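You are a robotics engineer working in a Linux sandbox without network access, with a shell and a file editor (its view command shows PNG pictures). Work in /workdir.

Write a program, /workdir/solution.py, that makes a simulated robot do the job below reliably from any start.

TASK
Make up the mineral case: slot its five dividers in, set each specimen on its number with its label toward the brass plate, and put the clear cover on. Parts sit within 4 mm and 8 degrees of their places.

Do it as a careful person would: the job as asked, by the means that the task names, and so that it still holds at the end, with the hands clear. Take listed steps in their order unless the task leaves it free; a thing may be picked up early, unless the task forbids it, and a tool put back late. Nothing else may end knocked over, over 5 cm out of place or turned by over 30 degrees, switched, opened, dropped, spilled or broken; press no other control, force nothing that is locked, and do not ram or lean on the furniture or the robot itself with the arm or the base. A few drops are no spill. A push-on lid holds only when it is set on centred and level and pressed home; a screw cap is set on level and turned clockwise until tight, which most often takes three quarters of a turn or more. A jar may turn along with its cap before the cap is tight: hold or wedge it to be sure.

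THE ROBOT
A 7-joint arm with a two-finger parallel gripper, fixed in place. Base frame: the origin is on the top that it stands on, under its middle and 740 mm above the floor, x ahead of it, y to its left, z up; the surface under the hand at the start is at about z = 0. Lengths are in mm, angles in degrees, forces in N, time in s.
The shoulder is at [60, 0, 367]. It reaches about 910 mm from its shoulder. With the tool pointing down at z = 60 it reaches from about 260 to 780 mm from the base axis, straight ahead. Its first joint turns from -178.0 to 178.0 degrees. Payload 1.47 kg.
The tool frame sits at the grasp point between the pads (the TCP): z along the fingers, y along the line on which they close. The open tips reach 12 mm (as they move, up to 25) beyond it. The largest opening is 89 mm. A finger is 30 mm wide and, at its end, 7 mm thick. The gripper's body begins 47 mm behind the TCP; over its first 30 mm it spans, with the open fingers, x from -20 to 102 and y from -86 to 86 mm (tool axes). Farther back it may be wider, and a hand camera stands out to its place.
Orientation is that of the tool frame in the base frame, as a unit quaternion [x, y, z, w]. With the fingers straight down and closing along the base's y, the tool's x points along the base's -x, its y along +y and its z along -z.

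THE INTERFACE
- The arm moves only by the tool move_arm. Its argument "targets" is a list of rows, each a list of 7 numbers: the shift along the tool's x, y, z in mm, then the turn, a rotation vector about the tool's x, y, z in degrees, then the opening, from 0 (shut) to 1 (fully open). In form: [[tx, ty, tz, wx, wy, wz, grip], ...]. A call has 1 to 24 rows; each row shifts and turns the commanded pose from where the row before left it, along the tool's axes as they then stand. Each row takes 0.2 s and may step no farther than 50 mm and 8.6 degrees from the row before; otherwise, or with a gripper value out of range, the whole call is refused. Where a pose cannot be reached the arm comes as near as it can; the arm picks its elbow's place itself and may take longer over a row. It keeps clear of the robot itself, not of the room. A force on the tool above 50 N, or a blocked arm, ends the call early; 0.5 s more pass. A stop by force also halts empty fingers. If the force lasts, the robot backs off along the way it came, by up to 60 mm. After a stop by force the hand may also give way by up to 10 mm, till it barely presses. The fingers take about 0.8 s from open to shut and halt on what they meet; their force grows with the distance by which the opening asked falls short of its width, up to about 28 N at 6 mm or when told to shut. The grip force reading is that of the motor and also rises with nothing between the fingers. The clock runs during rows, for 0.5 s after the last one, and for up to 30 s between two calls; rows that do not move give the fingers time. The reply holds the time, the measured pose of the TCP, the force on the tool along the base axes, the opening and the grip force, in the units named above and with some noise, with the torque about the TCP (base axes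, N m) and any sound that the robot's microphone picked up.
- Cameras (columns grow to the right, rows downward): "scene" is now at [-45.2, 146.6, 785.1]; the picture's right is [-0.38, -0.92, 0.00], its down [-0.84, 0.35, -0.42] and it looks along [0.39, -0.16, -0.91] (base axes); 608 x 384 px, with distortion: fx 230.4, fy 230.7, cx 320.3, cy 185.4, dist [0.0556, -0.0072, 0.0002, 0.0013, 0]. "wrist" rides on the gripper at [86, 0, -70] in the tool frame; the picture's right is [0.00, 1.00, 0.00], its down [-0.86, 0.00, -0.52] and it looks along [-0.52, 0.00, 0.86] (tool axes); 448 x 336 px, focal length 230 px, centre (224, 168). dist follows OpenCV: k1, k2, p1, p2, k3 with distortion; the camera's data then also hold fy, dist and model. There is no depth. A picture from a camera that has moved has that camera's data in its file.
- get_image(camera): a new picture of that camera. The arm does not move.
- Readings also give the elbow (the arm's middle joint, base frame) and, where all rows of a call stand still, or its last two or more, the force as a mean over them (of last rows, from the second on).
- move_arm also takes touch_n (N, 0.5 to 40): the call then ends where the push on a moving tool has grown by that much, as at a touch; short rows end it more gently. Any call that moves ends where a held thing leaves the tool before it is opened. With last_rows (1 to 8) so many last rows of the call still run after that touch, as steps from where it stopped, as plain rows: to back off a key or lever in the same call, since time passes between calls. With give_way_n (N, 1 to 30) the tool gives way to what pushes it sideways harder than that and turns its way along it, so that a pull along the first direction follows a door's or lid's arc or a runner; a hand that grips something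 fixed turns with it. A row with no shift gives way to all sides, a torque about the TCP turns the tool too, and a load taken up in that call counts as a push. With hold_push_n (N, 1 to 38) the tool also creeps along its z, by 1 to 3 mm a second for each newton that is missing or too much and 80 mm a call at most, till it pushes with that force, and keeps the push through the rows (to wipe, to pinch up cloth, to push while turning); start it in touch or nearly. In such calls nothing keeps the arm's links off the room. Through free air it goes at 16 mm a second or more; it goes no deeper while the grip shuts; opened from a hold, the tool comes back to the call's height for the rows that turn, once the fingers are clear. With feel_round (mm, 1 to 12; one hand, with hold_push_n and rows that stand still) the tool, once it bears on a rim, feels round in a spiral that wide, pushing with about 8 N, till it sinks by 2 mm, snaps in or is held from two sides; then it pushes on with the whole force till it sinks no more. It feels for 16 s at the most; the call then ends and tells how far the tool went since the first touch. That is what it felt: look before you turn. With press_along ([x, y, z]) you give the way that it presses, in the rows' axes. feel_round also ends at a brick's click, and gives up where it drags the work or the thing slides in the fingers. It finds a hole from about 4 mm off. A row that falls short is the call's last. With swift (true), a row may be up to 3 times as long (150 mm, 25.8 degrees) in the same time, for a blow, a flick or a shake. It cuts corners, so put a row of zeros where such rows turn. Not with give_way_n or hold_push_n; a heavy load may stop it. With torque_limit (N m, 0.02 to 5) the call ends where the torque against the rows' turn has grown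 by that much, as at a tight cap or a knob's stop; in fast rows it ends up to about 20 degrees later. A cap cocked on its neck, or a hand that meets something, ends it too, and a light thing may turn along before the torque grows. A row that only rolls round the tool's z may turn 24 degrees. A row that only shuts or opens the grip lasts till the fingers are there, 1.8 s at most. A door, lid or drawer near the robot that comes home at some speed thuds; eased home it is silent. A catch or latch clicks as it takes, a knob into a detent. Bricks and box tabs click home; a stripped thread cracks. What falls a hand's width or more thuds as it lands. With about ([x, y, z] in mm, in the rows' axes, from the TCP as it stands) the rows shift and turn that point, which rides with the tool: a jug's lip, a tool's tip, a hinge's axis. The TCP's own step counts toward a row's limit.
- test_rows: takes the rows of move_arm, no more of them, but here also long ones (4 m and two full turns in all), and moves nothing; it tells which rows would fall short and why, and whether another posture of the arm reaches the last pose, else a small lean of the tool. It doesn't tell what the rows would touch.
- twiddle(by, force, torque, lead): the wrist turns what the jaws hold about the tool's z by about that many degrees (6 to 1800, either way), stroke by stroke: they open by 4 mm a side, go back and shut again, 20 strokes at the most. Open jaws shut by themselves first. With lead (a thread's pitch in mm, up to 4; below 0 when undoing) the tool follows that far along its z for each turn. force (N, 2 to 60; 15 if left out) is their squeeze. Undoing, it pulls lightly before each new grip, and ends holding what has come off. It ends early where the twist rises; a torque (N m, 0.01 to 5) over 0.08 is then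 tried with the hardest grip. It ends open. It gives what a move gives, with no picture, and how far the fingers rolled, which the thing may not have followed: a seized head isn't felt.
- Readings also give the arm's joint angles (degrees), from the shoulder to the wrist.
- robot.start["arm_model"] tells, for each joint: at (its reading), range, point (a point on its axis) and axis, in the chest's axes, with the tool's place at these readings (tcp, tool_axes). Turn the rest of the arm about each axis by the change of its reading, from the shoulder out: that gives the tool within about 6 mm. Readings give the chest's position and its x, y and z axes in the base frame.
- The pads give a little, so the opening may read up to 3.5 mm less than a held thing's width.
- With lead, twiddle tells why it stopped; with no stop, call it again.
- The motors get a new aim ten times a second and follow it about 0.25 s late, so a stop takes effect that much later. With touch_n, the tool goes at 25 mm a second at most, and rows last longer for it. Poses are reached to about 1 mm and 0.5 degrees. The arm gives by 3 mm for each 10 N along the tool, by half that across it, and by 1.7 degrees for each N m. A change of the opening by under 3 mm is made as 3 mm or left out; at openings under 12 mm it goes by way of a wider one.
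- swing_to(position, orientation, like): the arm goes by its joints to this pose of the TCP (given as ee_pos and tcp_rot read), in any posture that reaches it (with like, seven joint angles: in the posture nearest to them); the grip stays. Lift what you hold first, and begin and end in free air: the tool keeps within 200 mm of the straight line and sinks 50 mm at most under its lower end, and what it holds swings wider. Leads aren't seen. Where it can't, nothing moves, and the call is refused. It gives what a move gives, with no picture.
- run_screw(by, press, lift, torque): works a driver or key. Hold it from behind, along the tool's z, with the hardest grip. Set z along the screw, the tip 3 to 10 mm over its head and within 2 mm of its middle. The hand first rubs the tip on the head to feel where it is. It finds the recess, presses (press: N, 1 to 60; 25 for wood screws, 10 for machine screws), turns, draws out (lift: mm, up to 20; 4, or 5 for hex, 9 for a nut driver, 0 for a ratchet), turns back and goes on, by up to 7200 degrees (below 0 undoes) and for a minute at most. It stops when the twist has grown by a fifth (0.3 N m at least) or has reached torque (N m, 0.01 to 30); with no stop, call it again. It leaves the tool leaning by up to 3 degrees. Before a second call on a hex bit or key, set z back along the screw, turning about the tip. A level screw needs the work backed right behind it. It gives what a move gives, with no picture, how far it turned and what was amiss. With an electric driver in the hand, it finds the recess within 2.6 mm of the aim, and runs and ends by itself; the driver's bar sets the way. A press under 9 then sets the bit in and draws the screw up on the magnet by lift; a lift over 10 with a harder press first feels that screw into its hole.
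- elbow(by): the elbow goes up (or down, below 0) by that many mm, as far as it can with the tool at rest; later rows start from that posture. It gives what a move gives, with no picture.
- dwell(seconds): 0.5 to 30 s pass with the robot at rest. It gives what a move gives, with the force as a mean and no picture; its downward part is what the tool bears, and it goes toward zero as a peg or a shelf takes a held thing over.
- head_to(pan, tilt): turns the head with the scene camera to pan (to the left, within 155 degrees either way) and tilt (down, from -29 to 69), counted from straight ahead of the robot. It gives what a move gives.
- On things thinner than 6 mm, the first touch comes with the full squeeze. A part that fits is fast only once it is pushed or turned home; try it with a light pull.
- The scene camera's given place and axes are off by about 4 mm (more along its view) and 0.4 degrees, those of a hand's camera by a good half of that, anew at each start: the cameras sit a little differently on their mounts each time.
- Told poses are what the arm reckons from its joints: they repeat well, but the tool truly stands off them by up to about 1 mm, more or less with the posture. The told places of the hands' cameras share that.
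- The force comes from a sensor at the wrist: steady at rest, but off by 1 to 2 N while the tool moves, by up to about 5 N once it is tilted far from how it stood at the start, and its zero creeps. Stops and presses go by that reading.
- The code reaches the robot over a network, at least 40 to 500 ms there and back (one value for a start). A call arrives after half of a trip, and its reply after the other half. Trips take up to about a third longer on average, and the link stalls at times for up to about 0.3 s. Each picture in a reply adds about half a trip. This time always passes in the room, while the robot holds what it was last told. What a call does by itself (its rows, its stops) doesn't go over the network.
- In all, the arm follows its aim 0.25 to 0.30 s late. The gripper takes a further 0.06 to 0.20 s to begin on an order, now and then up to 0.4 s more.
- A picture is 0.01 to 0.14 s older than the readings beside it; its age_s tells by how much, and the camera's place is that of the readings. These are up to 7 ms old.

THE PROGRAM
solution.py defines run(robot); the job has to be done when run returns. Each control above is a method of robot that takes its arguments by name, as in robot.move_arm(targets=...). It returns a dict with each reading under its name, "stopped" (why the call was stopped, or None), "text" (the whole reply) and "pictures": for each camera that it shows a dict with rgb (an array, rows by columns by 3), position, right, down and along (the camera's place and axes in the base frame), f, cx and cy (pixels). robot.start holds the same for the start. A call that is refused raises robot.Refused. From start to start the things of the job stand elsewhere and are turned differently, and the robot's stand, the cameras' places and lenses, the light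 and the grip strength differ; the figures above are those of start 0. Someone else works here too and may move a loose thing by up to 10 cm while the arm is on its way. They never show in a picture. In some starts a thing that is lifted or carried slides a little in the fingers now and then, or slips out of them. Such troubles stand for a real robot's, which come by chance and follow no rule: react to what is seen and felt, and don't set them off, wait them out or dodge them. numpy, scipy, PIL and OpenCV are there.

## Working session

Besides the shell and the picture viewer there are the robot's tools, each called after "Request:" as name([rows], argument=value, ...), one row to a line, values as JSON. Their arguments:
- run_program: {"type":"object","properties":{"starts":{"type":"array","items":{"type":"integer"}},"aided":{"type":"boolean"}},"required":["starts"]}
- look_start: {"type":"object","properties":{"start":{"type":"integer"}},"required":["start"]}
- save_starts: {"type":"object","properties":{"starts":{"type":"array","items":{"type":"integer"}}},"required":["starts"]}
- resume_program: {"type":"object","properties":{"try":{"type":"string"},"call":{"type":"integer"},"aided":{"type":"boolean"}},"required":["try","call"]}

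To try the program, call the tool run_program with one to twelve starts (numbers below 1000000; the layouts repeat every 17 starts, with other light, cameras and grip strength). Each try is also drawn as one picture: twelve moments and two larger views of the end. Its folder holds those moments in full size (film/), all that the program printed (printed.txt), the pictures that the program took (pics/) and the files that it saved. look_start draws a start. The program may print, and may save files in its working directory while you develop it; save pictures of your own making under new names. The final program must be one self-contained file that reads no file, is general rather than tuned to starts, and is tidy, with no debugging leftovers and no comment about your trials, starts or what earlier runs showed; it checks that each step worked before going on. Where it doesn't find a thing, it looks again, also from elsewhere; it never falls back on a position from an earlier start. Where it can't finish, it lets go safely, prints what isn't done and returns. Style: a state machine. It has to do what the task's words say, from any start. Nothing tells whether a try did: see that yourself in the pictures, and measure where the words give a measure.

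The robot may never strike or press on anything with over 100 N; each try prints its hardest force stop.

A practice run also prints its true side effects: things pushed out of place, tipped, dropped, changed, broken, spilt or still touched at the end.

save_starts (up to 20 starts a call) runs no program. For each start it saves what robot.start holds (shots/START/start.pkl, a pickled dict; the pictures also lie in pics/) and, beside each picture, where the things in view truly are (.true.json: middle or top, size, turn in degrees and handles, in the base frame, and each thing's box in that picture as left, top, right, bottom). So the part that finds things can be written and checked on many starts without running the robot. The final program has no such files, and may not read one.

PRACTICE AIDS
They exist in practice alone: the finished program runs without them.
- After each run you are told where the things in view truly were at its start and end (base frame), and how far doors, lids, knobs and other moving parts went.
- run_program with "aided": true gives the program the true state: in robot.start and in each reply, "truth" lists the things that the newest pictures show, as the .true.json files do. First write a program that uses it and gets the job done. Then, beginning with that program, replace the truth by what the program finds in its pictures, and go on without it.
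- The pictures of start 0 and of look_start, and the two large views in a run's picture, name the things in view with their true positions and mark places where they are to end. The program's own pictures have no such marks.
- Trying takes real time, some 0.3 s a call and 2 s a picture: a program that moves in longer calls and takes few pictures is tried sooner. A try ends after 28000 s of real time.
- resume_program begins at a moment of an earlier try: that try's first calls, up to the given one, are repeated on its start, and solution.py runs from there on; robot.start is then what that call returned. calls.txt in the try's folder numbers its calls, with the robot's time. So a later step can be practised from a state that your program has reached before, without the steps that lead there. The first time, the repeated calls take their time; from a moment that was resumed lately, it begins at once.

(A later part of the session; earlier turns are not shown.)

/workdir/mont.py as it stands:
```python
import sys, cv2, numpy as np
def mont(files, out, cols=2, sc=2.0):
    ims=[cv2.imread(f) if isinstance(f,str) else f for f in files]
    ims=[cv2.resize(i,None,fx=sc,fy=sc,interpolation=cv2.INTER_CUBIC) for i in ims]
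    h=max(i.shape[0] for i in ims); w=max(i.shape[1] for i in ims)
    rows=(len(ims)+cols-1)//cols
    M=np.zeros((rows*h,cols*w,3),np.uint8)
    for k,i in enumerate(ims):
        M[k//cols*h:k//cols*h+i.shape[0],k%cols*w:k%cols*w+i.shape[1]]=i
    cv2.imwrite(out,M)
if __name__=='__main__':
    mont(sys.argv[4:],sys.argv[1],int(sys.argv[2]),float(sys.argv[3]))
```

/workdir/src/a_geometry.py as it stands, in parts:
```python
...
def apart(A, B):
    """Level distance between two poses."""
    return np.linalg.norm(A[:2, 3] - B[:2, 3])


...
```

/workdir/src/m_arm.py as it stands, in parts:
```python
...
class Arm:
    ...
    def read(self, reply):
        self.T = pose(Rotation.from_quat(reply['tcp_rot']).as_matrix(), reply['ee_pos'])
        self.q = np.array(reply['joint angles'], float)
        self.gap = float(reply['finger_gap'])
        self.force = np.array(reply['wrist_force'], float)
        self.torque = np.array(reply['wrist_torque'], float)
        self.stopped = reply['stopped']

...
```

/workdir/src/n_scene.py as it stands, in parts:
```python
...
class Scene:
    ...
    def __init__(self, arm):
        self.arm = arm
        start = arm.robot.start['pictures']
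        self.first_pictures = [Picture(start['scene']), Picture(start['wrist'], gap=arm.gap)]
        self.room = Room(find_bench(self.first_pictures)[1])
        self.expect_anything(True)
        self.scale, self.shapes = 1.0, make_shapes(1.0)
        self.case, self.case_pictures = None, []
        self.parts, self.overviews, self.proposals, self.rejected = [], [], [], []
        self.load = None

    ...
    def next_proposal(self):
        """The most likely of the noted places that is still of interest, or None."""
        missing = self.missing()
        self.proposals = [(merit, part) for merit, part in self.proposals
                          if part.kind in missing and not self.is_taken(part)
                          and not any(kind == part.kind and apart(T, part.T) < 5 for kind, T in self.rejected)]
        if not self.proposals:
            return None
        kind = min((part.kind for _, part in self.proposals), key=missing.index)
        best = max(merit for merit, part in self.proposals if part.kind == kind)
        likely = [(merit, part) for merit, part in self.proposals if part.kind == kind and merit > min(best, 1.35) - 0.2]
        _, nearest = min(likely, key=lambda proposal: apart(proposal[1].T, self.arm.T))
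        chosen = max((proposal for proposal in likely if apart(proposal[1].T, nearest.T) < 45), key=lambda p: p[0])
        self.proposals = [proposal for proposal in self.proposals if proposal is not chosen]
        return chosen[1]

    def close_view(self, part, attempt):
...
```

```bash
cd /workdir && cat src/f_find.py src/g_plan.py src/m_arm.py
```

```text
# ---------------------------------------------------------------- finding things

MAT = (-450, -170, 450, 170)


def find_bench(pictures):
    """The bench's frame from the outline of its mat, which is bluer than the wood around it: (score, pose)."""
    step = 8.0
    grid = plane_grid(upright(300, 0, -4), 1700, 2100, step)
    total, count = 0, 0
    for picture in pictures:
        colour, seen = picture.flatten(grid)
        seen &= ~PLATE.hides(picture.eye, grid)
        slope, inner = slopes(colour[..., 2] - colour[..., 0], seen, 1.0, 0.04)
        total, count = total + slope, count + inner
    slope = (total / np.maximum(count, 1)[..., None]).astype(np.float32)
    sides = sides_of(oblong(*MAT))
    sides[2:3] = [((450, 170), (210, 170)), ((-210, 170), (-450, 170))]

    def best_at(yaw):
        robot = -grid @ rot(2, yaw)
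        allowed = (np.abs(robot[..., 0]) < WALL_SIDE - 80) & (robot[..., 1] < -150) & (robot[..., 1] > BENCH_FRONT - 80)
        score = np.where(allowed, outline_scores(slope, sides, yaw, step), -1)
        at = np.unravel_index(np.argmax(score), score.shape)
        return score[at], yaw, at

    _, yaw, _ = max(map(best_at, np.arange(-180, 180, 2.5)))
    score, yaw, at = max(map(best_at, yaw + np.arange(-2, 2.1, 0.5)))
    return score, upright(*grid[at], yaw)


def fit_room(room, pictures):
    """Sets the bench and the leaflet by their edges in pictures; returns the quality of the bench's fit."""
    mat = Shape(patch_edges(oblong(*MAT), 0, EITHER), (), 25)
    bench = Fit(mat, room.bench, pictures, (12, 12, 0, 0, 0, 1.5), hiders=(PLATE, COLUMN, room.leaflet))
    room.bench, fits = bench.T, []
    for width in range(370, 431, 10):
        rise = LEAFLET_RATIO * width * rot(0, LEAFLET_SLOPE)[:, 1]
        left, right = np.array([(-width / 2, 0, 0), (width / 2, 0, 0)])
        board = Shape([(a, b, UP, UP, UNSEEN, EITHER) for a, b in
                       ((left + 0.6 * rise, left), (left, right), (right, right + 0.6 * rise))], (), 20)
        for shift in (-40, 0, 40):
            fit = Fit(board, room.bench @ upright(shift, LEAFLET_FOOT, 0), pictures, (16, 10, 0, 0, 0, 2))
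            fits.append((fit.quality, width, fit.T))
    _, width, foot = max(fits, key=lambda fit: fit[0])
    room.set_leaflet(foot, width + 6)
    return bench.quality


def bench_grid(room, picture, height, step, reach):
    """A level grid over the part of the bench within reach of the spot that a picture looks at."""
    sight = picture.camera[:3, :3] @ (0, -0.1, 1)
    spot = picture.eye + sight * (room.table - picture.eye[2]) / min(sight[2], -0.3)
    u, v, _ = apply(inv(room.bench), spot)
    low = np.maximum((u - reach, v - reach), (-WALL_SIDE - 20, BENCH_FRONT - 20))
    high = np.maximum(np.minimum((u + reach, v + reach), (WALL_SIDE + 20, WALL_BACK + 20)), low + 100)
    return plane_grid(room.bench @ upright(*(low + high) / 2, height), *(high - low), step)


def candidates(kind, room, picture):
    """Rough poses at which a picture may show a part of a kind, best first: (score, pose)."""
    distance = picture.eye[2] - room.table
    height = {'case': FLOOR, 'specimen': BASE_HEIGHT, 'cover': KNOB_TOP}.get(kind, DIVIDER_HEIGHT)
    step = np.clip(distance / 300, 1.0, 1.5) * (2 if kind == 'case' else 1)
    grid = bench_grid(room, picture, height, step, distance + 30)
    colour, seen = picture.flatten(grid, room)
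    seen &= room.on_bench(grid, -15)
    light = colour.mean(2)
    if kind == 'case':
        sides = sides_of(oblong(*PLINTH), False) + sides_of(oblong(*WELL))
        found = peaks(slopes(light, seen, 1.3, 0.03)[0], sides, range(0, 360, 3), grid, 0.15, 60)
    elif kind == 'specimen':
        h = BASE_HALF
        sides = sides_of(oblong(*LABEL)) + [((h, -8), (h, h))[::-1], ((h, h), (-h, h))[::-1], ((-h, h), (-h, -8))[::-1]]
        sides += [((19, -10), (-19, -10))]
        found = peaks(slopes(light, seen, 1.0, 0.1)[0], sides, range(0, 360, 10), grid, 0.25, 14)
    elif kind == 'cover':
        yellow = (colour[..., 0] + colour[..., 1]) / 2 - colour[..., 2]
        found = peaks(slopes(yellow, seen, 1.0, 0.08)[0], sides_of(circle(KNOB_RADIUS)), [0], grid, 0.4, 14)
    else:
        half, t = HALF_LENGTH[kind], 2.0
        sides = sides_of(oblong(-half, -t, half, t))
        for end in (-half - 18, half + 3):
            sides += sides_of(oblong(end, -t, end + 15, t), False)[::2]
        warm = light + 0.5 * (colour[..., 0] - colour[..., 2])
        found = peaks(slopes(warm, seen, 0.8, 0.05)[0], sides, np.arange(0, 180, 140 / half), grid, 0.25, 8)
    return [(score, raised(T, -height)) for score, T in found]


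def digit_spots(picture, case):
    """Where the centres of the digits on the case's floor lie in a picture: {index: pixel}."""
    step = 0.4
    grid = plane_grid(raised(case, FLOOR), 260, 116, step)
    uv = picture.project(grid)
    light = picture.sample(picture.rgb.mean(2), uv)
    paper = cv2.morphologyEx(cv2.GaussianBlur(light, (0, 0), 2), cv2.MORPH_CLOSE,
                             cv2.getStructuringElement(cv2.MORPH_ELLIPSE, (35, 35)))
    ink = 1 - light / (paper + 1)
    unseen = ~picture.shows(uv) | PLATE.hides(picture.eye, grid)
    _, labels, stats, centres = cv2.connectedComponentsWithStats(((ink > 0.3) | unseen).astype(np.uint8))
    places, area = (centres - (np.array(ink.shape[::-1]) - 1) / 2) * step, stats[:, 4] * step ** 2
    digit_like = (area > 40) & (area < 420) & (stats[:, 2:4].max(1) * step < 36)
    spots = {}
    for index, place in enumerate(DIGITS):
        blobs = np.flatnonzero(digit_like & (np.abs(places - place).max(1) < 15))
        if 1 <= len(blobs) <= (2 if index == 9 else 1) and area[blobs].sum() > 110:
            mask = cv2.dilate(np.isin(labels, blobs).astype(np.uint8), np.ones((7, 7))) > 0
            weight = np.clip((ink / np.percentile(ink[mask], 85) - 0.15) / 0.85, 0, 1) * mask
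            centre = (grid * weight[..., None]).sum((0, 1)) / weight.sum()
            if not unseen[mask].any() and np.linalg.norm(apply(inv(case), centre)[:2] - place) < 9:
                spots[index] = picture.project(centre)
    return spots


def calibrate(pictures, case, table=None):
    """The camera's true seat on the hand, the case's pose and its scale from the digits in several pictures.

    table is the table's height if that has been felt. Gives (mount, case, scale, typical miss in pixels).
    """
    views = [(picture, digit_spots(picture, case)) for picture in pictures]
    views = [(picture, list(spots), np.array(list(spots.values()))) for picture, spots in views if len(spots) >= 5]
    if len(views) < 2:
        return None
    digits = np.c_[DIGITS, np.full(10, FLOOR)]
    doubt = np.r_[2.5, 2.5, 4, 0.25, 0.25, 0.25, 20, 20, 8, 5, 0.03, np.tile([0.3] * 3 + [0.03] * 3, len(views))]

    def misses(x):
        points = apply(case @ upright(*x[6:10]), digits * (1 + x[10]))
        return np.concatenate([picture.pixels(apply(inv(picture.told @ from_vector(x[:6]) @ from_vector(own)),
                                                    points[index])) - spots
                               for (picture, index, spots), own in zip(views, x[11:].reshape(-1, 6))]).ravel()

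    def residuals(x):
        felt = 0 if table is None else (case[2, 3] + x[8] - table) / 0.3
        return np.r_[misses(x) / 0.08, x / doubt, felt]

    x = least_squares(residuals, np.zeros(len(doubt)), loss='soft_l1', x_scale=doubt).x
    return from_vector(x[:6]), case @ upright(*x[6:10]), 1 + x[10], np.median(np.abs(misses(x)))


def label_print(picture, T, scale):
    """The ink on a specimen's label in three bands of 38 columns, with its crystal's colour against the paper.

    None if the label is not in plain view.
    """
    grid = plane_grid(T @ pose(p=(0, -15 * scale, BASE_HEIGHT * scale)), 37.6 * scale, 7.2 * scale, 0.25 * scale)
    uv = picture.project(grid)
    crystal = Box(T, *slab((-12, -5, 12, 15), BASE_HEIGHT, 36))
    if not picture.shows(uv).all() or (crystal.hides(picture.eye, grid) | PLATE.hides(picture.eye, grid)).mean() > 0.03:
        return None
    label = picture.sample(picture.rgb, uv)
    light = label.mean(2)
    paper = np.percentile(label.reshape(-1, 3), 80, axis=0)
    ink = cv2.resize(cv2.GaussianBlur(paper.mean() - light, (0, 0), 1.5), (38, 3), interpolation=cv2.INTER_AREA)
    body = picture.sample(picture.rgb, picture.project(plane_grid(T @ pose(p=(0, CRYSTAL_Y, 30)), 10, 8, 1)))
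    return ink, np.log((np.median(body.reshape(-1, 3), 0) + 4) / (paper + 4))


def without_trend(ink):
    return unit((ink - ndimage.gaussian_filter1d(ink, 5, axis=-1, mode='nearest')).reshape(ink.shape[:-2] + (-1,)))


def read_label(pictures, T, scale):
    """The number (from 0) of the specimen at a pose, by its label's text and its crystal's colour; None if in doubt."""
    known = without_trend(np.array([list(ink) for _, _, ink in MINERALS], float).reshape(-1, 3, 38))
    tints = np.array([tint for _, tint, _ in MINERALS])
    likeness = []
    for found in filter(None, (label_print(picture, T, scale) for picture in pictures)):
        ink, (red, green, blue) = found
        off = (np.array([red - green, green - blue, (red + green + blue) / 3]) - tints) / (0.12, 0.12, 0.5)
        likeness.append(known @ without_trend(ink + 1e-6 * np.arange(38)) - 0.06 * np.minimum(np.linalg.norm(off, axis=1), 5))
    if likeness:
        likeness = max(likeness, key=np.max)
        second, best = np.sort(likeness)[-2:]
        if best > 0.42 and best - second > 0.17:
            return int(np.argmax(likeness))
    return None


def ends_sharply(pictures, kind, T, scale):
    """Whether a divider's bright top runs its whole length and no farther, as far as that can be seen."""
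    half = HALF_LENGTH[kind] * scale
    stretches = [(a, a + 0.4 * half) for a in half * np.array([-0.95, -0.5, 0.1, 0.55])]
    stretches += [(-half - 14, -half - 3), (half + 3, half + 14)]
    for picture in pictures:
        grid = np.array([[[(x, y, DIVIDER_HEIGHT * scale) for x in np.linspace(*stretch, 9)] for y in (-4, 0, 4)]
                         for stretch in stretches])
        colour, seen = picture.flatten(apply(T, grid))
        warm = np.median(colour.mean(-1) + 0.5 * (colour[..., 0] - colour[..., 2]), axis=-1)
        ridge, seen = warm[:, 1] - np.maximum(warm[:, 0], warm[:, 2]), seen.all((1, 2))
        if seen[:4].any():
            typical = np.median(ridge[:4][seen[:4]])
            if (ridge[:4][seen[:4]] < 0.2 * typical).any() or (ridge[4:][seen[4:]] > 0.6 * typical).any():
                return False
    return True


# ---------------------------------------------------------------- choosing views and grips

FINGER_HALF = 15.0
CARRY_HEIGHT = 58.0     # of a carried part's underside above the table
STAND_OFF = 55.0        # how far the hand waits behind a grip, with the part in view


def viewpoints(room, target, distance, gap, leans, yaws, near):
    """Postures from which the hand camera sees a point from this distance, easiest first: (cost, angles)."""
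    sight = CAMERA_IN_TOOL[:3, :3] @ unit(np.array([0, -0.1, 1]))
    around = target + 28 * np.array([(1, 0, 0), (-1, 0, 0), (0, 1, 0), (0, -1, 0)])
    found = []
    for rank, lean in enumerate(leans):
        for yaw in yaws:
            R = tool_down(yaw, lean)
            eye = target - distance * R @ sight
            T = pose(R, eye - R @ CAMERA_IN_TOOL[:3, 3])
            if room.clearance_at(T, gap, 12) > 6 and not room.hidden(eye, around).any():
                best = room.posture([T], near)
                if best is not None:
                    found.append((best[0] + 0.6 * rank, best[1]))
    return sorted(found, key=lambda view: view[0])


class Grip:
    """A way to hold a part: the tool's pose in the part's frame, the width pinched, and a cost.

    The fingers' lowest corner is at the height given, and their ends pass through the upright line at place.
    """

    def __init__(self, place, yaw, lean, lowest, width, cost):
        R = tool_down(yaw, lean)
        from_corner = FINGER_HALF if width < 5 else max(6.0, FINGER_HALF - abs(lean) / 4)
        crossing = np.array([*place, lowest + from_corner * abs(R[2, 0])])
        tip = crossing + np.sign(lean) * (FINGER_HALF - from_corner) * R[:, 0]
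        self.T = pose(R, tip - tip_reach(width) * R[:, 2])
        self.width, self.lean, self.lowest = width, lean, lowest
        self.cost = cost + (lean / 17) ** 2
        self.name = (place, yaw, lean, lowest)

    @property
    def opening(self):
        """The opening with which the fingers come down around the part."""
        return self.width + (11 if self.width < 5 else 14)

    @property
    def release(self):
        return max(self.width + 6, 12.5)


def grips(part, rough=False):
    """The ways to hold a part, best first; rough adds some that will do to fetch a specimen from a tight spot."""
    leans = (0, 10, -10, 20, -20, 30, -30, 40, -40, 50, -50, 60, -60)
    if part.kind == 'specimen':
        ways = [((0, CRYSTAL_Y), yaw + turn, lean, lowest, width, cost + extra)
                for yaw, width, cost in CRYSTALS[part.number][1] for turn in (0, 180) for lean in leans
                for lowest, extra in ((BASE_HEIGHT + 3, 0), (DIVIDER_HEIGHT + 1.7, 0.5))]
        if rough:
            ways += [((0, CRYSTAL_Y), yaw + 0.5, lean, BASE_HEIGHT + 3, 28, 5) for yaw in range(0, 360, 15)
                     for lean in leans + (70,)]
    elif part.kind == 'cover':
        ways = [((0, 0), yaw, lean, COVER_TOP + 3, 2 * KNOB_RADIUS, 0.3 * (yaw % 90 > 0))
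                for yaw in range(0, 360, 30) for lean in leans[:9]]
    else:
        places = (0, 12, -12, 24, -24) if part.kind == 'short' else (0, PITCH, -PITCH, 2 * PITCH, -2 * PITCH)
        ways = [((x, 0), yaw, lean, lowest, 2 * DIVIDER_HALF, 3 * (x / places[3]) ** 2 + extra)
                for x in places for yaw in (0, 180) for lean in leans[:9]
                for lowest, extra in ((8, abs(lean) / 12), (3.5, 1.0)) if lowest < 5 or abs(lean) < 25]
    return sorted((Grip(*way) for way in ways), key=lambda grip: grip.cost)


def backed(T, distance):
    return T @ pose(p=(0, 0, -distance))


def all_clear(room, poses, gap, margin, ignore=(), load=None):
    """Whether the hand can go straight through these poses."""
    way = [between(A, B, share) for A, B in zip(poses, poses[1:]) for share in (0, 0.15, 0.4, 0.7)] + poses[-1:]
    way = np.array(way)
    return room.hand_clearance(way[:, :3, :3], way[:, :3, 3], gap, margin, ignore, load).min() > 0


class Reach:
    """The hand's way to a grip or a seat and out again: its poses and the arm's posture at the first."""

    def __init__(self, poses, cost, q):
        self.poses, self.cost, self.q = poses, cost, q


def reach_to_take(room, part, at, grip, near):
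    """How to come to a part that stands at a pose, and lift it; None if that can't be done."""
    T = at @ grip.T
    before = backed(T, STAND_OFF)
    if not all_clear(room, [before, T], grip.opening, 1.5, (part,)):
        return None
    load = apply(inv(grip.T), part.underside())
    rise = room.table + CARRY_HEIGHT - at[2, 3]
    slanted = [[raised(T, up), backed(raised(T, up), back)] for up in (14, 5) for back in (45, 90)]
    for lift in [[raised(T, rise)]] + slanted:
        if all_clear(room, [T] + lift, grip.width, 1.5, (part,)) and all_clear(room, lift, grip.width, 4, (part,), load):
            best = room.posture([before, T] + lift, near)
            if best is not None:
                return Reach([before, T] + lift, best[0] + len(lift) - 1, best[1])
    return None


def reach_to_set(room, part, at, hold, grip, near):
    """How to lower a part, held with the tool at hold in its frame, to a pose; None if that can't be done."""
    T = at @ hold
    for height in (CARRY_HEIGHT, CARRY_HEIGHT - 14):
        above = raised(T, room.table + height + 6 * (part.kind == 'cover') - at[2, 3])
        if (all_clear(room, [above, T], grip.release, 0.3, (part,))
                and all_clear(room, [above], grip.width, 6, (part,), apply(inv(hold), part.underside()))):
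            best = room.posture([above, T], near)
            if best is not None:
                return Reach([above, T], *best)
    return None


def turned_seats(part, seat):
    """The poses in which a part fits its seat: all but the specimens go in either way round."""
    return [seat] if part.kind == 'specimen' else [seat, seat @ upright(0, 0, 0, 180)]


class Plan:
    def __init__(self, cost, grip, take, goal, final):
        self.cost, self.grip, self.take, self.goal, self.final = cost, grip, take, goal, final


def direct_plan(room, part, at, seat, near):
    """The easiest single grip that brings a part from a pose to its seat, or None."""
    best = None
    for grip in grips(part):
        if best is not None and grip.cost + 1 > best.cost:
            break
        if at is part.T and grip.name in part.shunned:
            continue
        take = reach_to_take(room, part, at, grip, near)
        for goal in turned_seats(part, seat) if take else ():
            put = reach_to_set(room, part, goal, grip.T, grip, take.q)
            if put is not None and (best is None or grip.cost + take.cost + put.cost < best.cost):
                best = Plan(grip.cost + take.cost + put.cost, grip, take, goal, True)
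    return best


def free_spots(room, part, near):
    """Places on the bench with room to set a part down and take it again, nearest to a pose first."""
    grid = plane_grid(room.bench, 1100, 700, 30).reshape(-1, 3)
    size = np.linalg.norm(part.slabs()[0][1][:2])
    radius = np.linalg.norm(grid[:, :2] - SHOULDER[:2], axis=1)
    spare = np.full(len(grid), np.inf)
    for name, boxes in room.things.items():
        if name is not part:
            spare = np.minimum(spare, boxes[0].distance(grid))
    good = room.on_bench(grid, 100) & (radius > 300) & (radius < 600) & (spare > min(size, 70) + 28)
    cost = np.linalg.norm(grid - near[:3, 3], axis=1) + 2 * np.abs(radius - 430) - 3 * np.minimum(spare, size + 60)
    spots = []
    for spot in grid[good][np.argsort(cost[good])]:
        if all(np.linalg.norm(spot - other) > 70 for other in spots):
            spots.append(spot)
    return spots


def resting_poses(room, part, hold, grip, near_pose, near):
    """Free poses on the bench at which a held part can be set down."""
    for spot in free_spots(room, part, near_pose)[:5]:
        found = []
        for yaw in range(0, 360, 30):
            at = upright(*spot, yaw)
            if room.things_distance(apply(at, part.underside()) + 14 * UP, (part,)).min() > 13:
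                put = reach_to_set(room, part, at, hold, grip, near)
                if put is not None:
                    found.append((put.cost, yaw, at))
        yield from (at for *_, at in sorted(found, key=lambda rest: rest[:2])[:3])


def make_plan(room, part, seat, near):
    """A plan that brings a part to its seat, or else to a spot from which a second grip does; or None."""
    direct = direct_plan(room, part, part.T, seat, near)
    if direct is not None and direct.cost < 14:
        return direct
    takes = []
    for grip in grips(part, rough=True):
        if takes and grip.cost > min(take[0] for take in takes):
            break
        take = None if grip.name in part.shunned else reach_to_take(room, part, part.T, grip, near)
        if take is not None:
            takes.append((grip.cost + take.cost, grip, take))
    if takes:
        cost, grip, take = min(takes, key=lambda option: option[0])
        for at, _ in zip(resting_poses(room, part, grip.T, grip, part.T, take.q), range(4)):
            second = direct_plan(room, part, at, seat, near)
            if second is not None and (direct is None or second.cost + 5 < direct.cost):
                return Plan(cost + second.cost, grip, take, at, False)
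    return direct


# ---------------------------------------------------------------- moving the arm


class Setback(Exception):
    """A step did not work out; the state machine looks again and retries."""


class Arm:
    """The robot's arm with its latest readings."""

    def __init__(self, robot):
        self.robot = robot
        self.mount = np.eye(4)
        self.grip = 1.0
        self.read(robot.start)

    def read(self, reply):
        self.T = pose(Rotation.from_quat(reply['tcp_rot']).as_matrix(), reply['ee_pos'])
        self.q = np.array(reply['joint angles'], float)
        self.gap = float(reply['finger_gap'])
        self.force = np.array(reply['wrist_force'], float)
        self.torque = np.array(reply['wrist_torque'], float)
        self.stopped = reply['stopped']

    def picture(self):
        return Picture(self.robot.get_image(camera='wrist')['pictures']['wrist'], self.mount, self.gap)

    def rest(self):
        self.read(self.robot.dwell(seconds=0.5))

    def travel(self, room, goal, load=None):
        """Goes to a posture by a free way; False if there is none."""
        for q in room.route(self.q, goal, self.gap, load) or [None]:
            if q is None:
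                return False
            T = tool_pose(q)
            try:
                self.read(self.robot.swing_to(position=T[:3, 3].tolist(), like=q.tolist(),
                                              orientation=Rotation.from_matrix(T[:3, :3]).as_quat().tolist()))
            except self.robot.Refused:
                return False
            if self.stopped:
                raise Setback(self.stopped)
        return True

    def rows(self, T, step, turn):
        """Rows that lead straight from the present pose to T."""
        move = inv(self.T) @ T
        spin = turn_of(move)
        count = int(np.ceil(max(np.linalg.norm(move[:3, 3]) / step, np.linalg.norm(spin) / turn, 1e-3)))
        back = Rotation.from_rotvec(-np.outer(np.arange(count) / count, spin), degrees=True)
        return [[*shift, *(spin / count).tolist(), self.grip] for shift in back.apply(move[:3, 3] / count).tolist()]

    def feel(self, T, force, step=4.0):
        """Goes straight towards T until the push grows by force; returns whether it met something."""
        rows = self.rows(T, step, 2.0)
        for first in range(0, len(rows), 24):
            self.read(self.robot.move_arm(targets=rows[first:first + 24], touch_n=force))
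            if self.stopped:
                return True
        return False

    def line(self, T, step=20.0):
        """Goes straight to T."""
        rows = self.rows(T, step, 5.0)
        for first in range(0, len(rows), 24):
            self.read(self.robot.move_arm(targets=rows[first:first + 24]))
            if self.stopped:
                raise Setback(self.stopped)

    def open_to(self, gap):
        self.grip = float(np.clip(gap / FULL_OPENING, 0, 1))
        self.read(self.robot.move_arm(targets=[[0, 0, 0, 0, 0, 0, self.grip]]))
```

```bash
cd /workdir && cat devwrap.py survey_test.py L.py build.py; cat runs/012_start45/log.txt; sed -n 1,100p runs/012_start43/trace.txt | cut -c1-170
```

```text
import pickle as _pickle, time as _time
_LOG=open('log.txt','w'); np.set_printoptions(precision=1,suppress=True,linewidth=220)
def log(*a): print('[%d]'%SPY.n,*[('%.2f'%x if isinstance(x,(float,np.floating)) else x) for x in a],file=_LOG,flush=True)
class _Spy:
    def __init__(s,r): s.r=r; s.start=r.start; s.Refused=r.Refused; s.rec=[('start',{},r.start)]; s.n=0; s.truth=[]; s.seen=[]; s.f=open('trace.txt','w')
    def __getattr__(s,name):
        def call(**kw):
            try: o=getattr(s.r,name)(**kw)
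            except s.Refused as e:
                print('   REFUSED',name,e,file=s.f,flush=True); raise
            s.n+=1; s.rec.append((name,kw,o))
            if 'truth' in o and name=='get_image': s.truth=o['truth']; s.seen=o['truth']+s.seen[:400]
            if 'ee_pos' in o: print(s.n,name,o['t'],o['ee_pos'],'q',np.round(o['joint angles']).astype(int).tolist(),'F',o['wrist_force'],o['wrist_torque'],'gap',o['finger_gap'],o['grasp_force'],(o['stopped'] or '')[:90],[l for l in o['text'].split('\n') if 'sound' in l or 'hear' in l] or '',file=s.f,flush=True)
            else: print(s.n,name,o['text'][:200],file=s.f,flush=True)
            return o
        return call
_run=run
def run(robot):
    global SPY
    SPY=_Spy(robot)
    try: _run(SPY)
    finally: _pickle.dump(SPY.rec,open('rec.pkl','wb'))

def err(p,T=None,recent=False):
    T=p.T if T is None else T
    key=MINERALS[p.number][0] if p.kind=='specimen' and p.number is not None else p.kind
    c=[t for t in (SPY.truth if recent else SPY.seen) if key in t['name'] and ('cover' in t['name'])==(key=='cover')]
    if not c: return None
    t=min(c,key=lambda t:np.linalg.norm(t['centre'][:2]-T[:2,3])) if key in('short','specimen') else c[0]
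    h=t['size'][2]/2
    return np.r_[apply(T,(0,0,(CRYSTALS[p.number][0]/2 if p.kind=='specimen' and p.number is not None else h)))-t['centre'],wrap(yaw_of(T)-t['yaw'],360 if p.kind=='specimen' else 180),tilt_of(T),t['tilt']]
import time, pickle
def run(robot):
    arm=Arm(robot); t0=time.time(); S=Scene(arm)
    S.measure_room(); log('room',S.room.bench[:3,3],yaw_of(S.room.bench),time.time()-t0)
    c=S.spot_case(S.overviews); log('case',c[:3,3],yaw_of(c),time.time()-t0)
    S.measure_case(c); log('cal',arm.mount[:3,3],S.case[:3,3],yaw_of(S.case),S.scale,len(S.case_pictures),time.time()-t0)
    ok=S.find_parts(); log('found',ok,S.missing(),time.time()-t0)
    for p in S.parts: log(' ',p,p.T[:3,3],round(yaw_of(p.T),1),len(p.pictures),err(p))
    pickle.dump(dict(bench=S.room.bench,leaflet=S.room.leaflet.__dict__,case=S.case,scale=S.scale,mount=arm.mount,q=arm.q,parts=[(p.kind,p.number,p.T) for p in S.parts]),open('scene.pkl','wb'))
import build, pickle, json, glob, sys, time
exec(compile(build.lib(),'lib','exec'))
from mont import mont
np.set_printoptions(precision=2,suppress=True,linewidth=200)
def show(colour): return np.clip(np.exp(colour)-6,0,255).astype(np.uint8)[::-1,:,::-1].copy()
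def truth(s):
    T={}
    for c in ('scene','wrist'):
        for t in json.load(open(f'/workdir/shots/{s}/pics/000_{c}.true.json'))['things']: T[(t['name'],tuple(t['centre']))]=t
    return list(T.values())
def runs(): return sorted(glob.glob('/workdir/runs/*/pics.pkl'))[3:] if 0 else [f for f in sorted(glob.glob('/workdir/runs/*/pics.pkl')) if int(f.split('/')[-2][:3])>=9]
def load(f): return pickle.load(open(f,'rb'))
def name(f): return f.split('start')[1].split('/')[0]
def draw(P,shape,T,fit=None,size=80,px=320,centre=None):
    c=P.project(apply(T,shape.middle.mean(0) if centre is None else centre)[None])[0]; k=px/size
    A=np.array([[k,0,px/2-k*c[0]],[0,k,px/2-k*c[1]]]); im=cv2.warpAffine(np.uint8(255*(P.rgb[:,:,::-1]/255)**.75),A,(px,px),flags=cv2.INTER_CUBIC)
    idx=edge_evidence(shape,T,P,T,np.zeros(6),())[0]
    ag=dict(zip(fit.pieces,fit.agree)) if fit is not None and fit.count else {}
    for i in idx:
        a,b=P.project(apply(T,[shape.middle[i]-.35*shape.half[i],shape.middle[i]+.35*shape.half[i]]))@A[:,:2].T+A[:,2]
        cv2.line(im,np.int32(a*16),np.int32(b*16),(0,255,0) if ag.get(i,1)>.4 else (0,0,255),1,cv2.LINE_AA,4)
    return im
def text(im,s,row=0): cv2.putText(im,s,(2,12+14*row),0,.45,(0,255,255)); return im
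def cal(): return pickle.load(open('/workdir/cal.pkl','rb'))
import glob,sys
def lib(extra=()):
    return ''.join(open(f).read() for f in sorted(glob.glob('/workdir/src/[a-z]_*.py')))
if __name__=='__main__':
    src=lib()
    for f in sys.argv[1:]: src+='\n\n'+open(f).read()
    open('/workdir/solution.py','w').write(src)
[7] room [260.7 296.1  -4. ] -81.03 10.33
[7] case [176.2 279.1  -4. ] -83.20 15.31
[15] cal [ 2.9 -1.3 -3.7] [174.  282.8  -2.9] -83.15 1.00 4 27.21
[85] rejected specimen [313.  446.2  -2.9]
[87] rejected specimen [235.3 546.2  -2.9]
[157] rejected specimen [162.2 702.7  -2.9]
[221] rejected specimen [233.4 677.9  -2.9]
[286] rejected specimen [383.7 606.7  -2.9]
[353] rejected specimen [-62.3 476.5  -2.9]
[419] rejected specimen [-33.4 379.5  -2.9]
[485] rejected specimen [291.8  81.   -2.9]
[553] rejected specimen [386.9 146.4  -2.9]
[555] rejected specimen [392.4 152.7  -2.9]
[624] rejected specimen [289.7 -91.9  -2.9]
[628] rejected specimen [319.4 -93.9  -2.9]
[637] rejected specimen [357.  149.5  -2.9]
[645] rejected specimen [283.1 443.6  -2.9]
[654] rejected specimen [262.5 679.9  -2.9]
[658] rejected specimen [-72.9 505.4  -2.9]
[671] overview 470 [-124.   680.8    9.1] ['specimen']
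[674] overview 470 [593.4 -15.8   9.1] ['specimen']
[679] rejected specimen [321.5 222.2  -2.9]
[681] rejected specimen [329.  301.4  -2.9]
[685] rejected specimen [379.3 308.8  -2.9]
[685] overview 470 [452.1 751.5   9.1] ['specimen']
[689] found True [] 434.77
[689]   a long divider [275.3 302.5  -2.9] 98.80 1 [ 0.3  0.5  0.1 -0.2  0.   0. ]
[689]   a specimen [312.3 444.   -2.9] -84.20 1 [-1.7 -3.   2.  -0.2  0.   0. ]
[689]   a specimen [161.7 702.3  -2.9] -165.40 2 [ -0.3   0.3  -0.7 -13.4  18.    0. ]
[689]   specimen 2 (gypsum) [233.4 677.9  -2.9] 93.70 0 [ 0.4 -0.1  0.7  0.7  0.   0. ]
[689]   a specimen [383.6 607.3  -2.9] -22.90 1 [-0.4  0.3  1.5  2.1  0.   0. ]
[689]   specimen 5 (apatite) [-62.3 476.5  -2.9] -159.50 0 [-0.3 -1.5  0.7 -0.5  0.   0. ]
[689]   specimen 9 (corundum) [-33.4 379.5  -2.9] -155.90 0 [-0.4 -0.5 -0.2  0.1 11.7  0. ]
[689]   specimen 1 (talc) [291.8  81.   -2.9] 10.30 0 [-0.2  7.   2.5 -0.7  0.   0. ]
[689]   a specimen [392.4 152.7  -2.9] -94.80 0 [5.4 6.7 8.  2.2 0.  0. ]
[689]   a specimen [291.6 -87.5  -2.9] 83.60 2 [ 2.6  4.5 -1.5 -1.4 25.2  0. ]
[689]   the cover [460.  -11.   -2.9] 2.80 2 None
[689]   a short divider [352.  237.9  -2.9] 8.90 1 [-0.  -0.1  0.1 -0.1  0.   0. ]
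[689]   a short divider [352.  237.9  -2.9] 8.90 1 [-0.  -0.1  0.1 -0.1  0.   0. ]
[689]   a short divider [352.  237.9  -2.9] 8.90 1 [-0.  -0.1  0.1 -0.1  0.   0. ]
[689]   a short divider [352.  237.9  -2.9] 8.90 1 [-0.  -0.1  0.1 -0.1  0.   0. ]
[689]   specimen 7 (quartz) [321.2 520.8  -2.9] -113.80 1 [0.2 0.8 0.6 0.2 0.  0. ]
1 swing_to 4.7 [323.5, -339.8, 366.0] q [-47, -12, -16, 127, 24, 64, -93] F [0.3, 0.1, 0.2] [-0.03, 0.06, -0.01] gap 88.7 0.0  
2 get_image taken
3 swing_to 8.8 [638.4, -390.2, 366.0] q [-44, 36, 5, 66, 20, 66, -66] F [0.3, 0.0, 0.5] [-0.02, 0.07, 0.01] gap 88.7 0.0  
4 get_image taken
5 swing_to 11.9 [-10.2, -330.5, 366.6] q [-108, -9, -2, 120, 12, 91, -152] F [0.8, 0.2, 0.5] [-0.03, 0.11, 0.02] gap 88.7 0.1  
6 get_image taken
7 swing_to 19.5 [364.6, -219.2, 112.0] q [-37, 9, 1, 149, 0, 22, -153] F [0.5, 0.0, -0.1] [0.0, 0.06, 0.0] gap 88.7 0.2  
8 get_image taken
9 swing_to 22.2 [342.8, -221.1, 147.5] q [-36, -2, -2, 158, 38, 17, -81] F [0.4, -0.1, 0.0] [0.01, 0.07, 0.0] gap 88.7 0.1  
10 get_image taken
11 swing_to 27.9 [406.3, -188.1, 99.2] q [-7, 23, -11, 130, -25, 47, 145] F [0.4, -0.3, 0.0] [0.03, 0.06, -0.03] gap 88.7 0.1  
12 get_image taken
13 swing_to 29.7 [347.1, -221.6, 147.9] q [-22, 1, -16, 151, 1, 28, 135] F [0.3, -0.5, -0.1] [0.08, 0.04, 0.02] gap 88.7 0.0  
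14 get_image taken
15 swing_to 58.4 [391.2, -309.8, 129.6] q [-22, 20, -13, 129, -35, 38, 123] F [0.7, -0.1, 0.1] [0.01, 0.07, -0.03] gap 88.7 0.1  
16 get_image taken
17 swing_to 60.3 [619.5, -213.7, 94.5] q [-5, 44, -11, 97, -27, 41, 108] F [0.7, 0.0, -0.1] [0.01, 0.1, -0.04] gap 88.7 0.1  
18 get_image taken
19 swing_to 61.8 [619.9, -214.1, 94.1] q [-4, 44, -12, 97, -25, 41, 107] F [0.6, -0.4, 0.2] [0.07, 0.09, -0.04] gap 88.7 0.1  
20 get_image taken
21 swing_to 63.1 [620.0, -213.8, 94.2] q [-4, 44, -12, 97, -25, 41, 107] F [0.7, -0.5, 0.0] [0.06, 0.1, -0.04] gap 88.7 0.0  
22 get_image taken
23 swing_to 64.5 [620.0, -213.8, 94.1] q [-4, 44, -12, 97, -25, 41, 107] F [0.7, -0.4, -0.1] [0.06, 0.09, -0.04] gap 88.7 0.0  
24 get_image taken
25 swing_to 65.8 [620.0, -213.8, 94.1] q [-4, 44, -12, 97, -25, 41, 107] F [0.7, -0.4, 0.0] [0.04, 0.1, -0.04] gap 88.7 0.1  
26 get_image taken
27 swing_to 67.2 [620.0, -213.8, 94.2] q [-4, 44, -12, 97, -25, 41, 107] F [0.6, -0.2, 0.1] [0.04, 0.09, -0.04] gap 88.7 0.0  
28 get_image taken
29 swing_to 68.5 [620.0, -213.8, 94.2] q [-4, 44, -12, 97, -25, 41, 107] F [1.0, -0.3, 0.0] [0.05, 0.14, -0.05] gap 88.7 0.1  
30 get_image taken
31 swing_to 69.9 [620.0, -213.8, 94.1] q [-4, 44, -12, 97, -25, 41, 107] F [0.8, -0.3, 0.0] [0.04, 0.12, -0.05] gap 88.7 0.2  
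32 get_image taken
33 swing_to 71.2 [620.0, -213.8, 94.1] q [-4, 44, -12, 97, -25, 41, 107] F [1.0, -0.4, 0.0] [0.05, 0.13, -0.06] gap 88.7 0.0  
34 get_image taken
35 swing_to 72.6 [620.0, -213.8, 94.1] q [-4, 44, -12, 97, -25, 41, 107] F [0.7, -0.4, 0.0] [0.05, 0.1, -0.05] gap 88.7 0.0  
36 get_image taken
37 swing_to 73.9 [620.0, -213.8, 94.1] q [-4, 44, -12, 97, -25, 41, 107] F [0.8, -0.4, 0.1] [0.06, 0.11, -0.05] gap 88.7 0.1  
38 get_image taken
39 swing_to 75.3 [620.0, -213.8, 94.1] q [-4, 44, -12, 97, -25, 41, 107] F [0.8, -0.5, 0.1] [0.07, 0.11, -0.05] gap 88.7 0.0  
40 get_image taken
41 swing_to 76.7 [620.0, -213.8, 94.2] q [-4, 44, -12, 97, -25, 41, 107] F [0.8, -0.6, 0.0] [0.08, 0.12, -0.05] gap 88.7 0.1  
42 get_image taken
43 swing_to 78.0 [620.0, -213.8, 94.2] q [-4, 44, -12, 97, -25, 41, 107] F [0.9, -0.6, 0.0] [0.08, 0.12, -0.05] gap 88.7 0.0  
44 get_image taken
45 swing_to 79.3 [620.0, -213.8, 94.1] q [-4, 44, -12, 97, -25, 41, 107] F [0.9, -0.5, 0.0] [0.06, 0.13, -0.05] gap 88.7 0.1  
46 get_image taken
47 swing_to 80.7 [620.0, -213.8, 94.1] q [-4, 44, -12, 97, -25, 41, 107] F [0.8, -0.5, 0.1] [0.07, 0.1, -0.05] gap 88.7 0.0  
48 get_image taken
49 swing_to 82.1 [620.0, -213.8, 94.1] q [-4, 44, -12, 97, -25, 41, 107] F [0.9, -0.6, -0.1] [0.07, 0.12, -0.06] gap 88.7 0.1  
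50 get_image taken
51 swing_to 83.4 [620.0, -213.8, 94.1] q [-4, 44, -12, 97, -25, 41, 107] F [0.8, -0.4, 0.0] [0.05, 0.11, -0.05] gap 88.7 0.0  
52 get_image taken
53 swing_to 84.8 [620.0, -213.8, 94.1] q [-4, 44, -12, 97, -25, 41, 107] F [0.7, -0.5, -0.1] [0.06, 0.11, -0.04] gap 88.7 0.1  
54 get_image taken
55 swing_to 86.1 [620.0, -213.8, 94.2] q [-4, 44, -12, 97, -25, 41, 107] F [0.8, -0.5, 0.0] [0.06, 0.12, -0.06] gap 88.7 0.1  
56 get_image taken
57 swing_to 87.5 [620.0, -213.8, 94.1] q [-4, 44, -12, 97, -25, 41, 107] F [0.8, -0.6, 0.0] [0.07, 0.11, -0.05] gap 88.7 0.0  
58 get_image taken
59 swing_to 88.8 [620.0, -213.8, 94.1] q [-4, 44, -12, 97, -25, 41, 107] F [0.8, -0.6, 0.0] [0.08, 0.13, -0.06] gap 88.7 0.0  
60 get_image taken
61 swing_to 90.2 [620.0, -213.8, 94.1] q [-4, 44, -12, 97, -25, 41, 107] F [0.9, -0.4, 0.0] [0.06, 0.12, -0.05] gap 88.7 0.1  
62 get_image taken
63 swing_to 91.5 [620.0, -213.8, 94.1] q [-4, 44, -12, 97, -25, 41, 107] F [0.7, -0.5, -0.1] [0.07, 0.1, -0.04] gap 88.7 0.1  
64 get_image taken
65 swing_to 92.8 [620.0, -213.8, 94.2] q [-4, 44, -12, 97, -25, 41, 107] F [0.8, -0.8, 0.0] [0.1, 0.11, -0.05] gap 88.7 0.0  
66 get_image taken
67 swing_to 94.2 [620.0, -213.8, 94.2] q [-4, 44, -12, 97, -25, 41, 107] F [0.8, -0.5, 0.0] [0.07, 0.11, -0.05] gap 88.7 0.0  
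68 get_image taken
69 swing_to 95.6 [620.0, -213.8, 94.1] q [-4, 44, -12, 97, -25, 41, 107] F [0.8, -0.5, -0.1] [0.06, 0.11, -0.04] gap 88.7 0.0  
70 get_image taken
71 swing_to 96.9 [620.0, -213.8, 94.1] q [-4, 44, -12, 97, -25, 41, 107] F [0.9, -0.7, -0.1] [0.09, 0.12, -0.05] gap 88.7 0.1  
72 get_image taken
73 swing_to 98.3 [620.0, -213.8, 94.1] q [-4, 44, -12, 97, -25, 41, 107] F [0.8, -0.5, -0.1] [0.06, 0.11, -0.04] gap 88.7 0.1  
74 get_image taken
75 swing_to 99.6 [620.0, -213.8, 94.1] q [-4, 44, -12, 97, -25, 41, 107] F [0.8, -0.5, 0.0] [0.06, 0.12, -0.05] gap 88.7 0.1  
76 get_image taken
77 swing_to 101.0 [620.0, -213.8, 94.2] q [-4, 44, -12, 97, -25, 41, 107] F [0.9, -0.6, 0.0] [0.08, 0.13, -0.05] gap 88.7 0.1  
78 get_image taken
79 swing_to 103.4 [635.7, -266.1, 101.9] q [-12, 61, -21, 62, 17, 72, 162] F [0.5, 0.1, 0.3] [-0.02, 0.06, 0.02] gap 88.7 0.0  
80 get_image taken
81 swing_to 105.3 [626.8, -260.7, 106.6] q [-12, 47, -17, 87, 16, 48, 162] F [1.0, 0.2, 0.0] [-0.04, 0.16, 0.0] gap 88.7 0.0  
82 get_image taken
83 swing_to 107.6 [644.3, -218.5, 94.8] q [-2, 54, -16, 78, -13, 58, 116] F [1.5, -0.2, -0.2] [0.01, 0.19, -0.06] gap 88.7 0.0  
84 get_image taken
85 swing_to 109.8 [646.7, -265.5, 102.8] q [-10, 65, -27, 56, 24, 75, 162] F [1.0, 0.0, -0.2] [0.03, 0.13, 0.0] gap 88.7 0.1  
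86 get_image taken
87 swing_to 112.3 [715.0, -140.1, 93.9] q [5, 60, -16, 68, -13, 56, 104] F [1.1, -0.4, 0.2] [0.07, 0.15, -0.07] gap 88.7 0.1  
88 get_image taken
89 swing_to 113.6 [713.9, -140.0, 94.0] q [5, 60, -16, 68, -14, 56, 104] F [1.1, -0.6, 0.1] [0.08, 0.15, -0.06] gap 88.7 0.0  
90 get_image taken
91 swing_to 115.0 [713.8, -140.1, 93.9] q [5, 60, -16, 68, -14, 56, 104] F [1.0, -0.6, 0.0] [0.08, 0.14, -0.06] gap 88.7 0.0  
92 get_image taken
93 swing_to 116.3 [713.8, -140.1, 93.9] q [5, 60, -16, 68, -14, 56, 104] F [1.0, -0.5, 0.0] [0.06, 0.14, -0.06] gap 88.7 0.1  
94 get_image taken
95 swing_to 117.7 [713.8, -140.1, 93.9] q [5, 60, -16, 68, -14, 56, 104] F [1.0, -0.5, 0.0] [0.07, 0.13, -0.05] gap 88.7 0.0  
96 get_image taken
97 swing_to 119.1 [713.8, -140.1, 93.9] q [5, 60, -16, 68, -14, 56, 104] F [1.1, -0.5, 0.0] [0.07, 0.14, -0.06] gap 88.7 0.0  
98 get_image taken
99 swing_to 120.4 [713.8, -140.1, 93.9] q [5, 60, -16, 68, -14, 56, 104] F [1.0, -0.6, 0.1] [0.09, 0.12, -0.06] gap 88.7 0.1  
100 get_image taken
```

```bash
cd /workdir && python3 - <<'E'
p='src/n_scene.py'; s=open(p).read()
s=s.replace("""        chosen = max((proposal for proposal in likely if apart(proposal[1].T, nearest.T) < 45), key=lambda p: p[0])
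        self.proposals = [proposal for proposal in self.proposals if proposal is not chosen]
        return chosen[1]
""","""        _, chosen = max((proposal for proposal in likely if apart(proposal[1].T, nearest.T) < 45), key=lambda p: p[0])
        self.proposals = [(merit, part) for merit, part in self.proposals if part is not chosen]
        return chosen
""")
s=s.replace("self.parts, self.overviews, self.proposals, self.rejected = [], [], [], []","self.parts, self.overviews, self.proposals, self.rejected, self.tried = [], [], [], [], []")
open(p,'w').write(s)
E
python3 build.py survey_test.py devwrap.py
```

```text
(no output)
```

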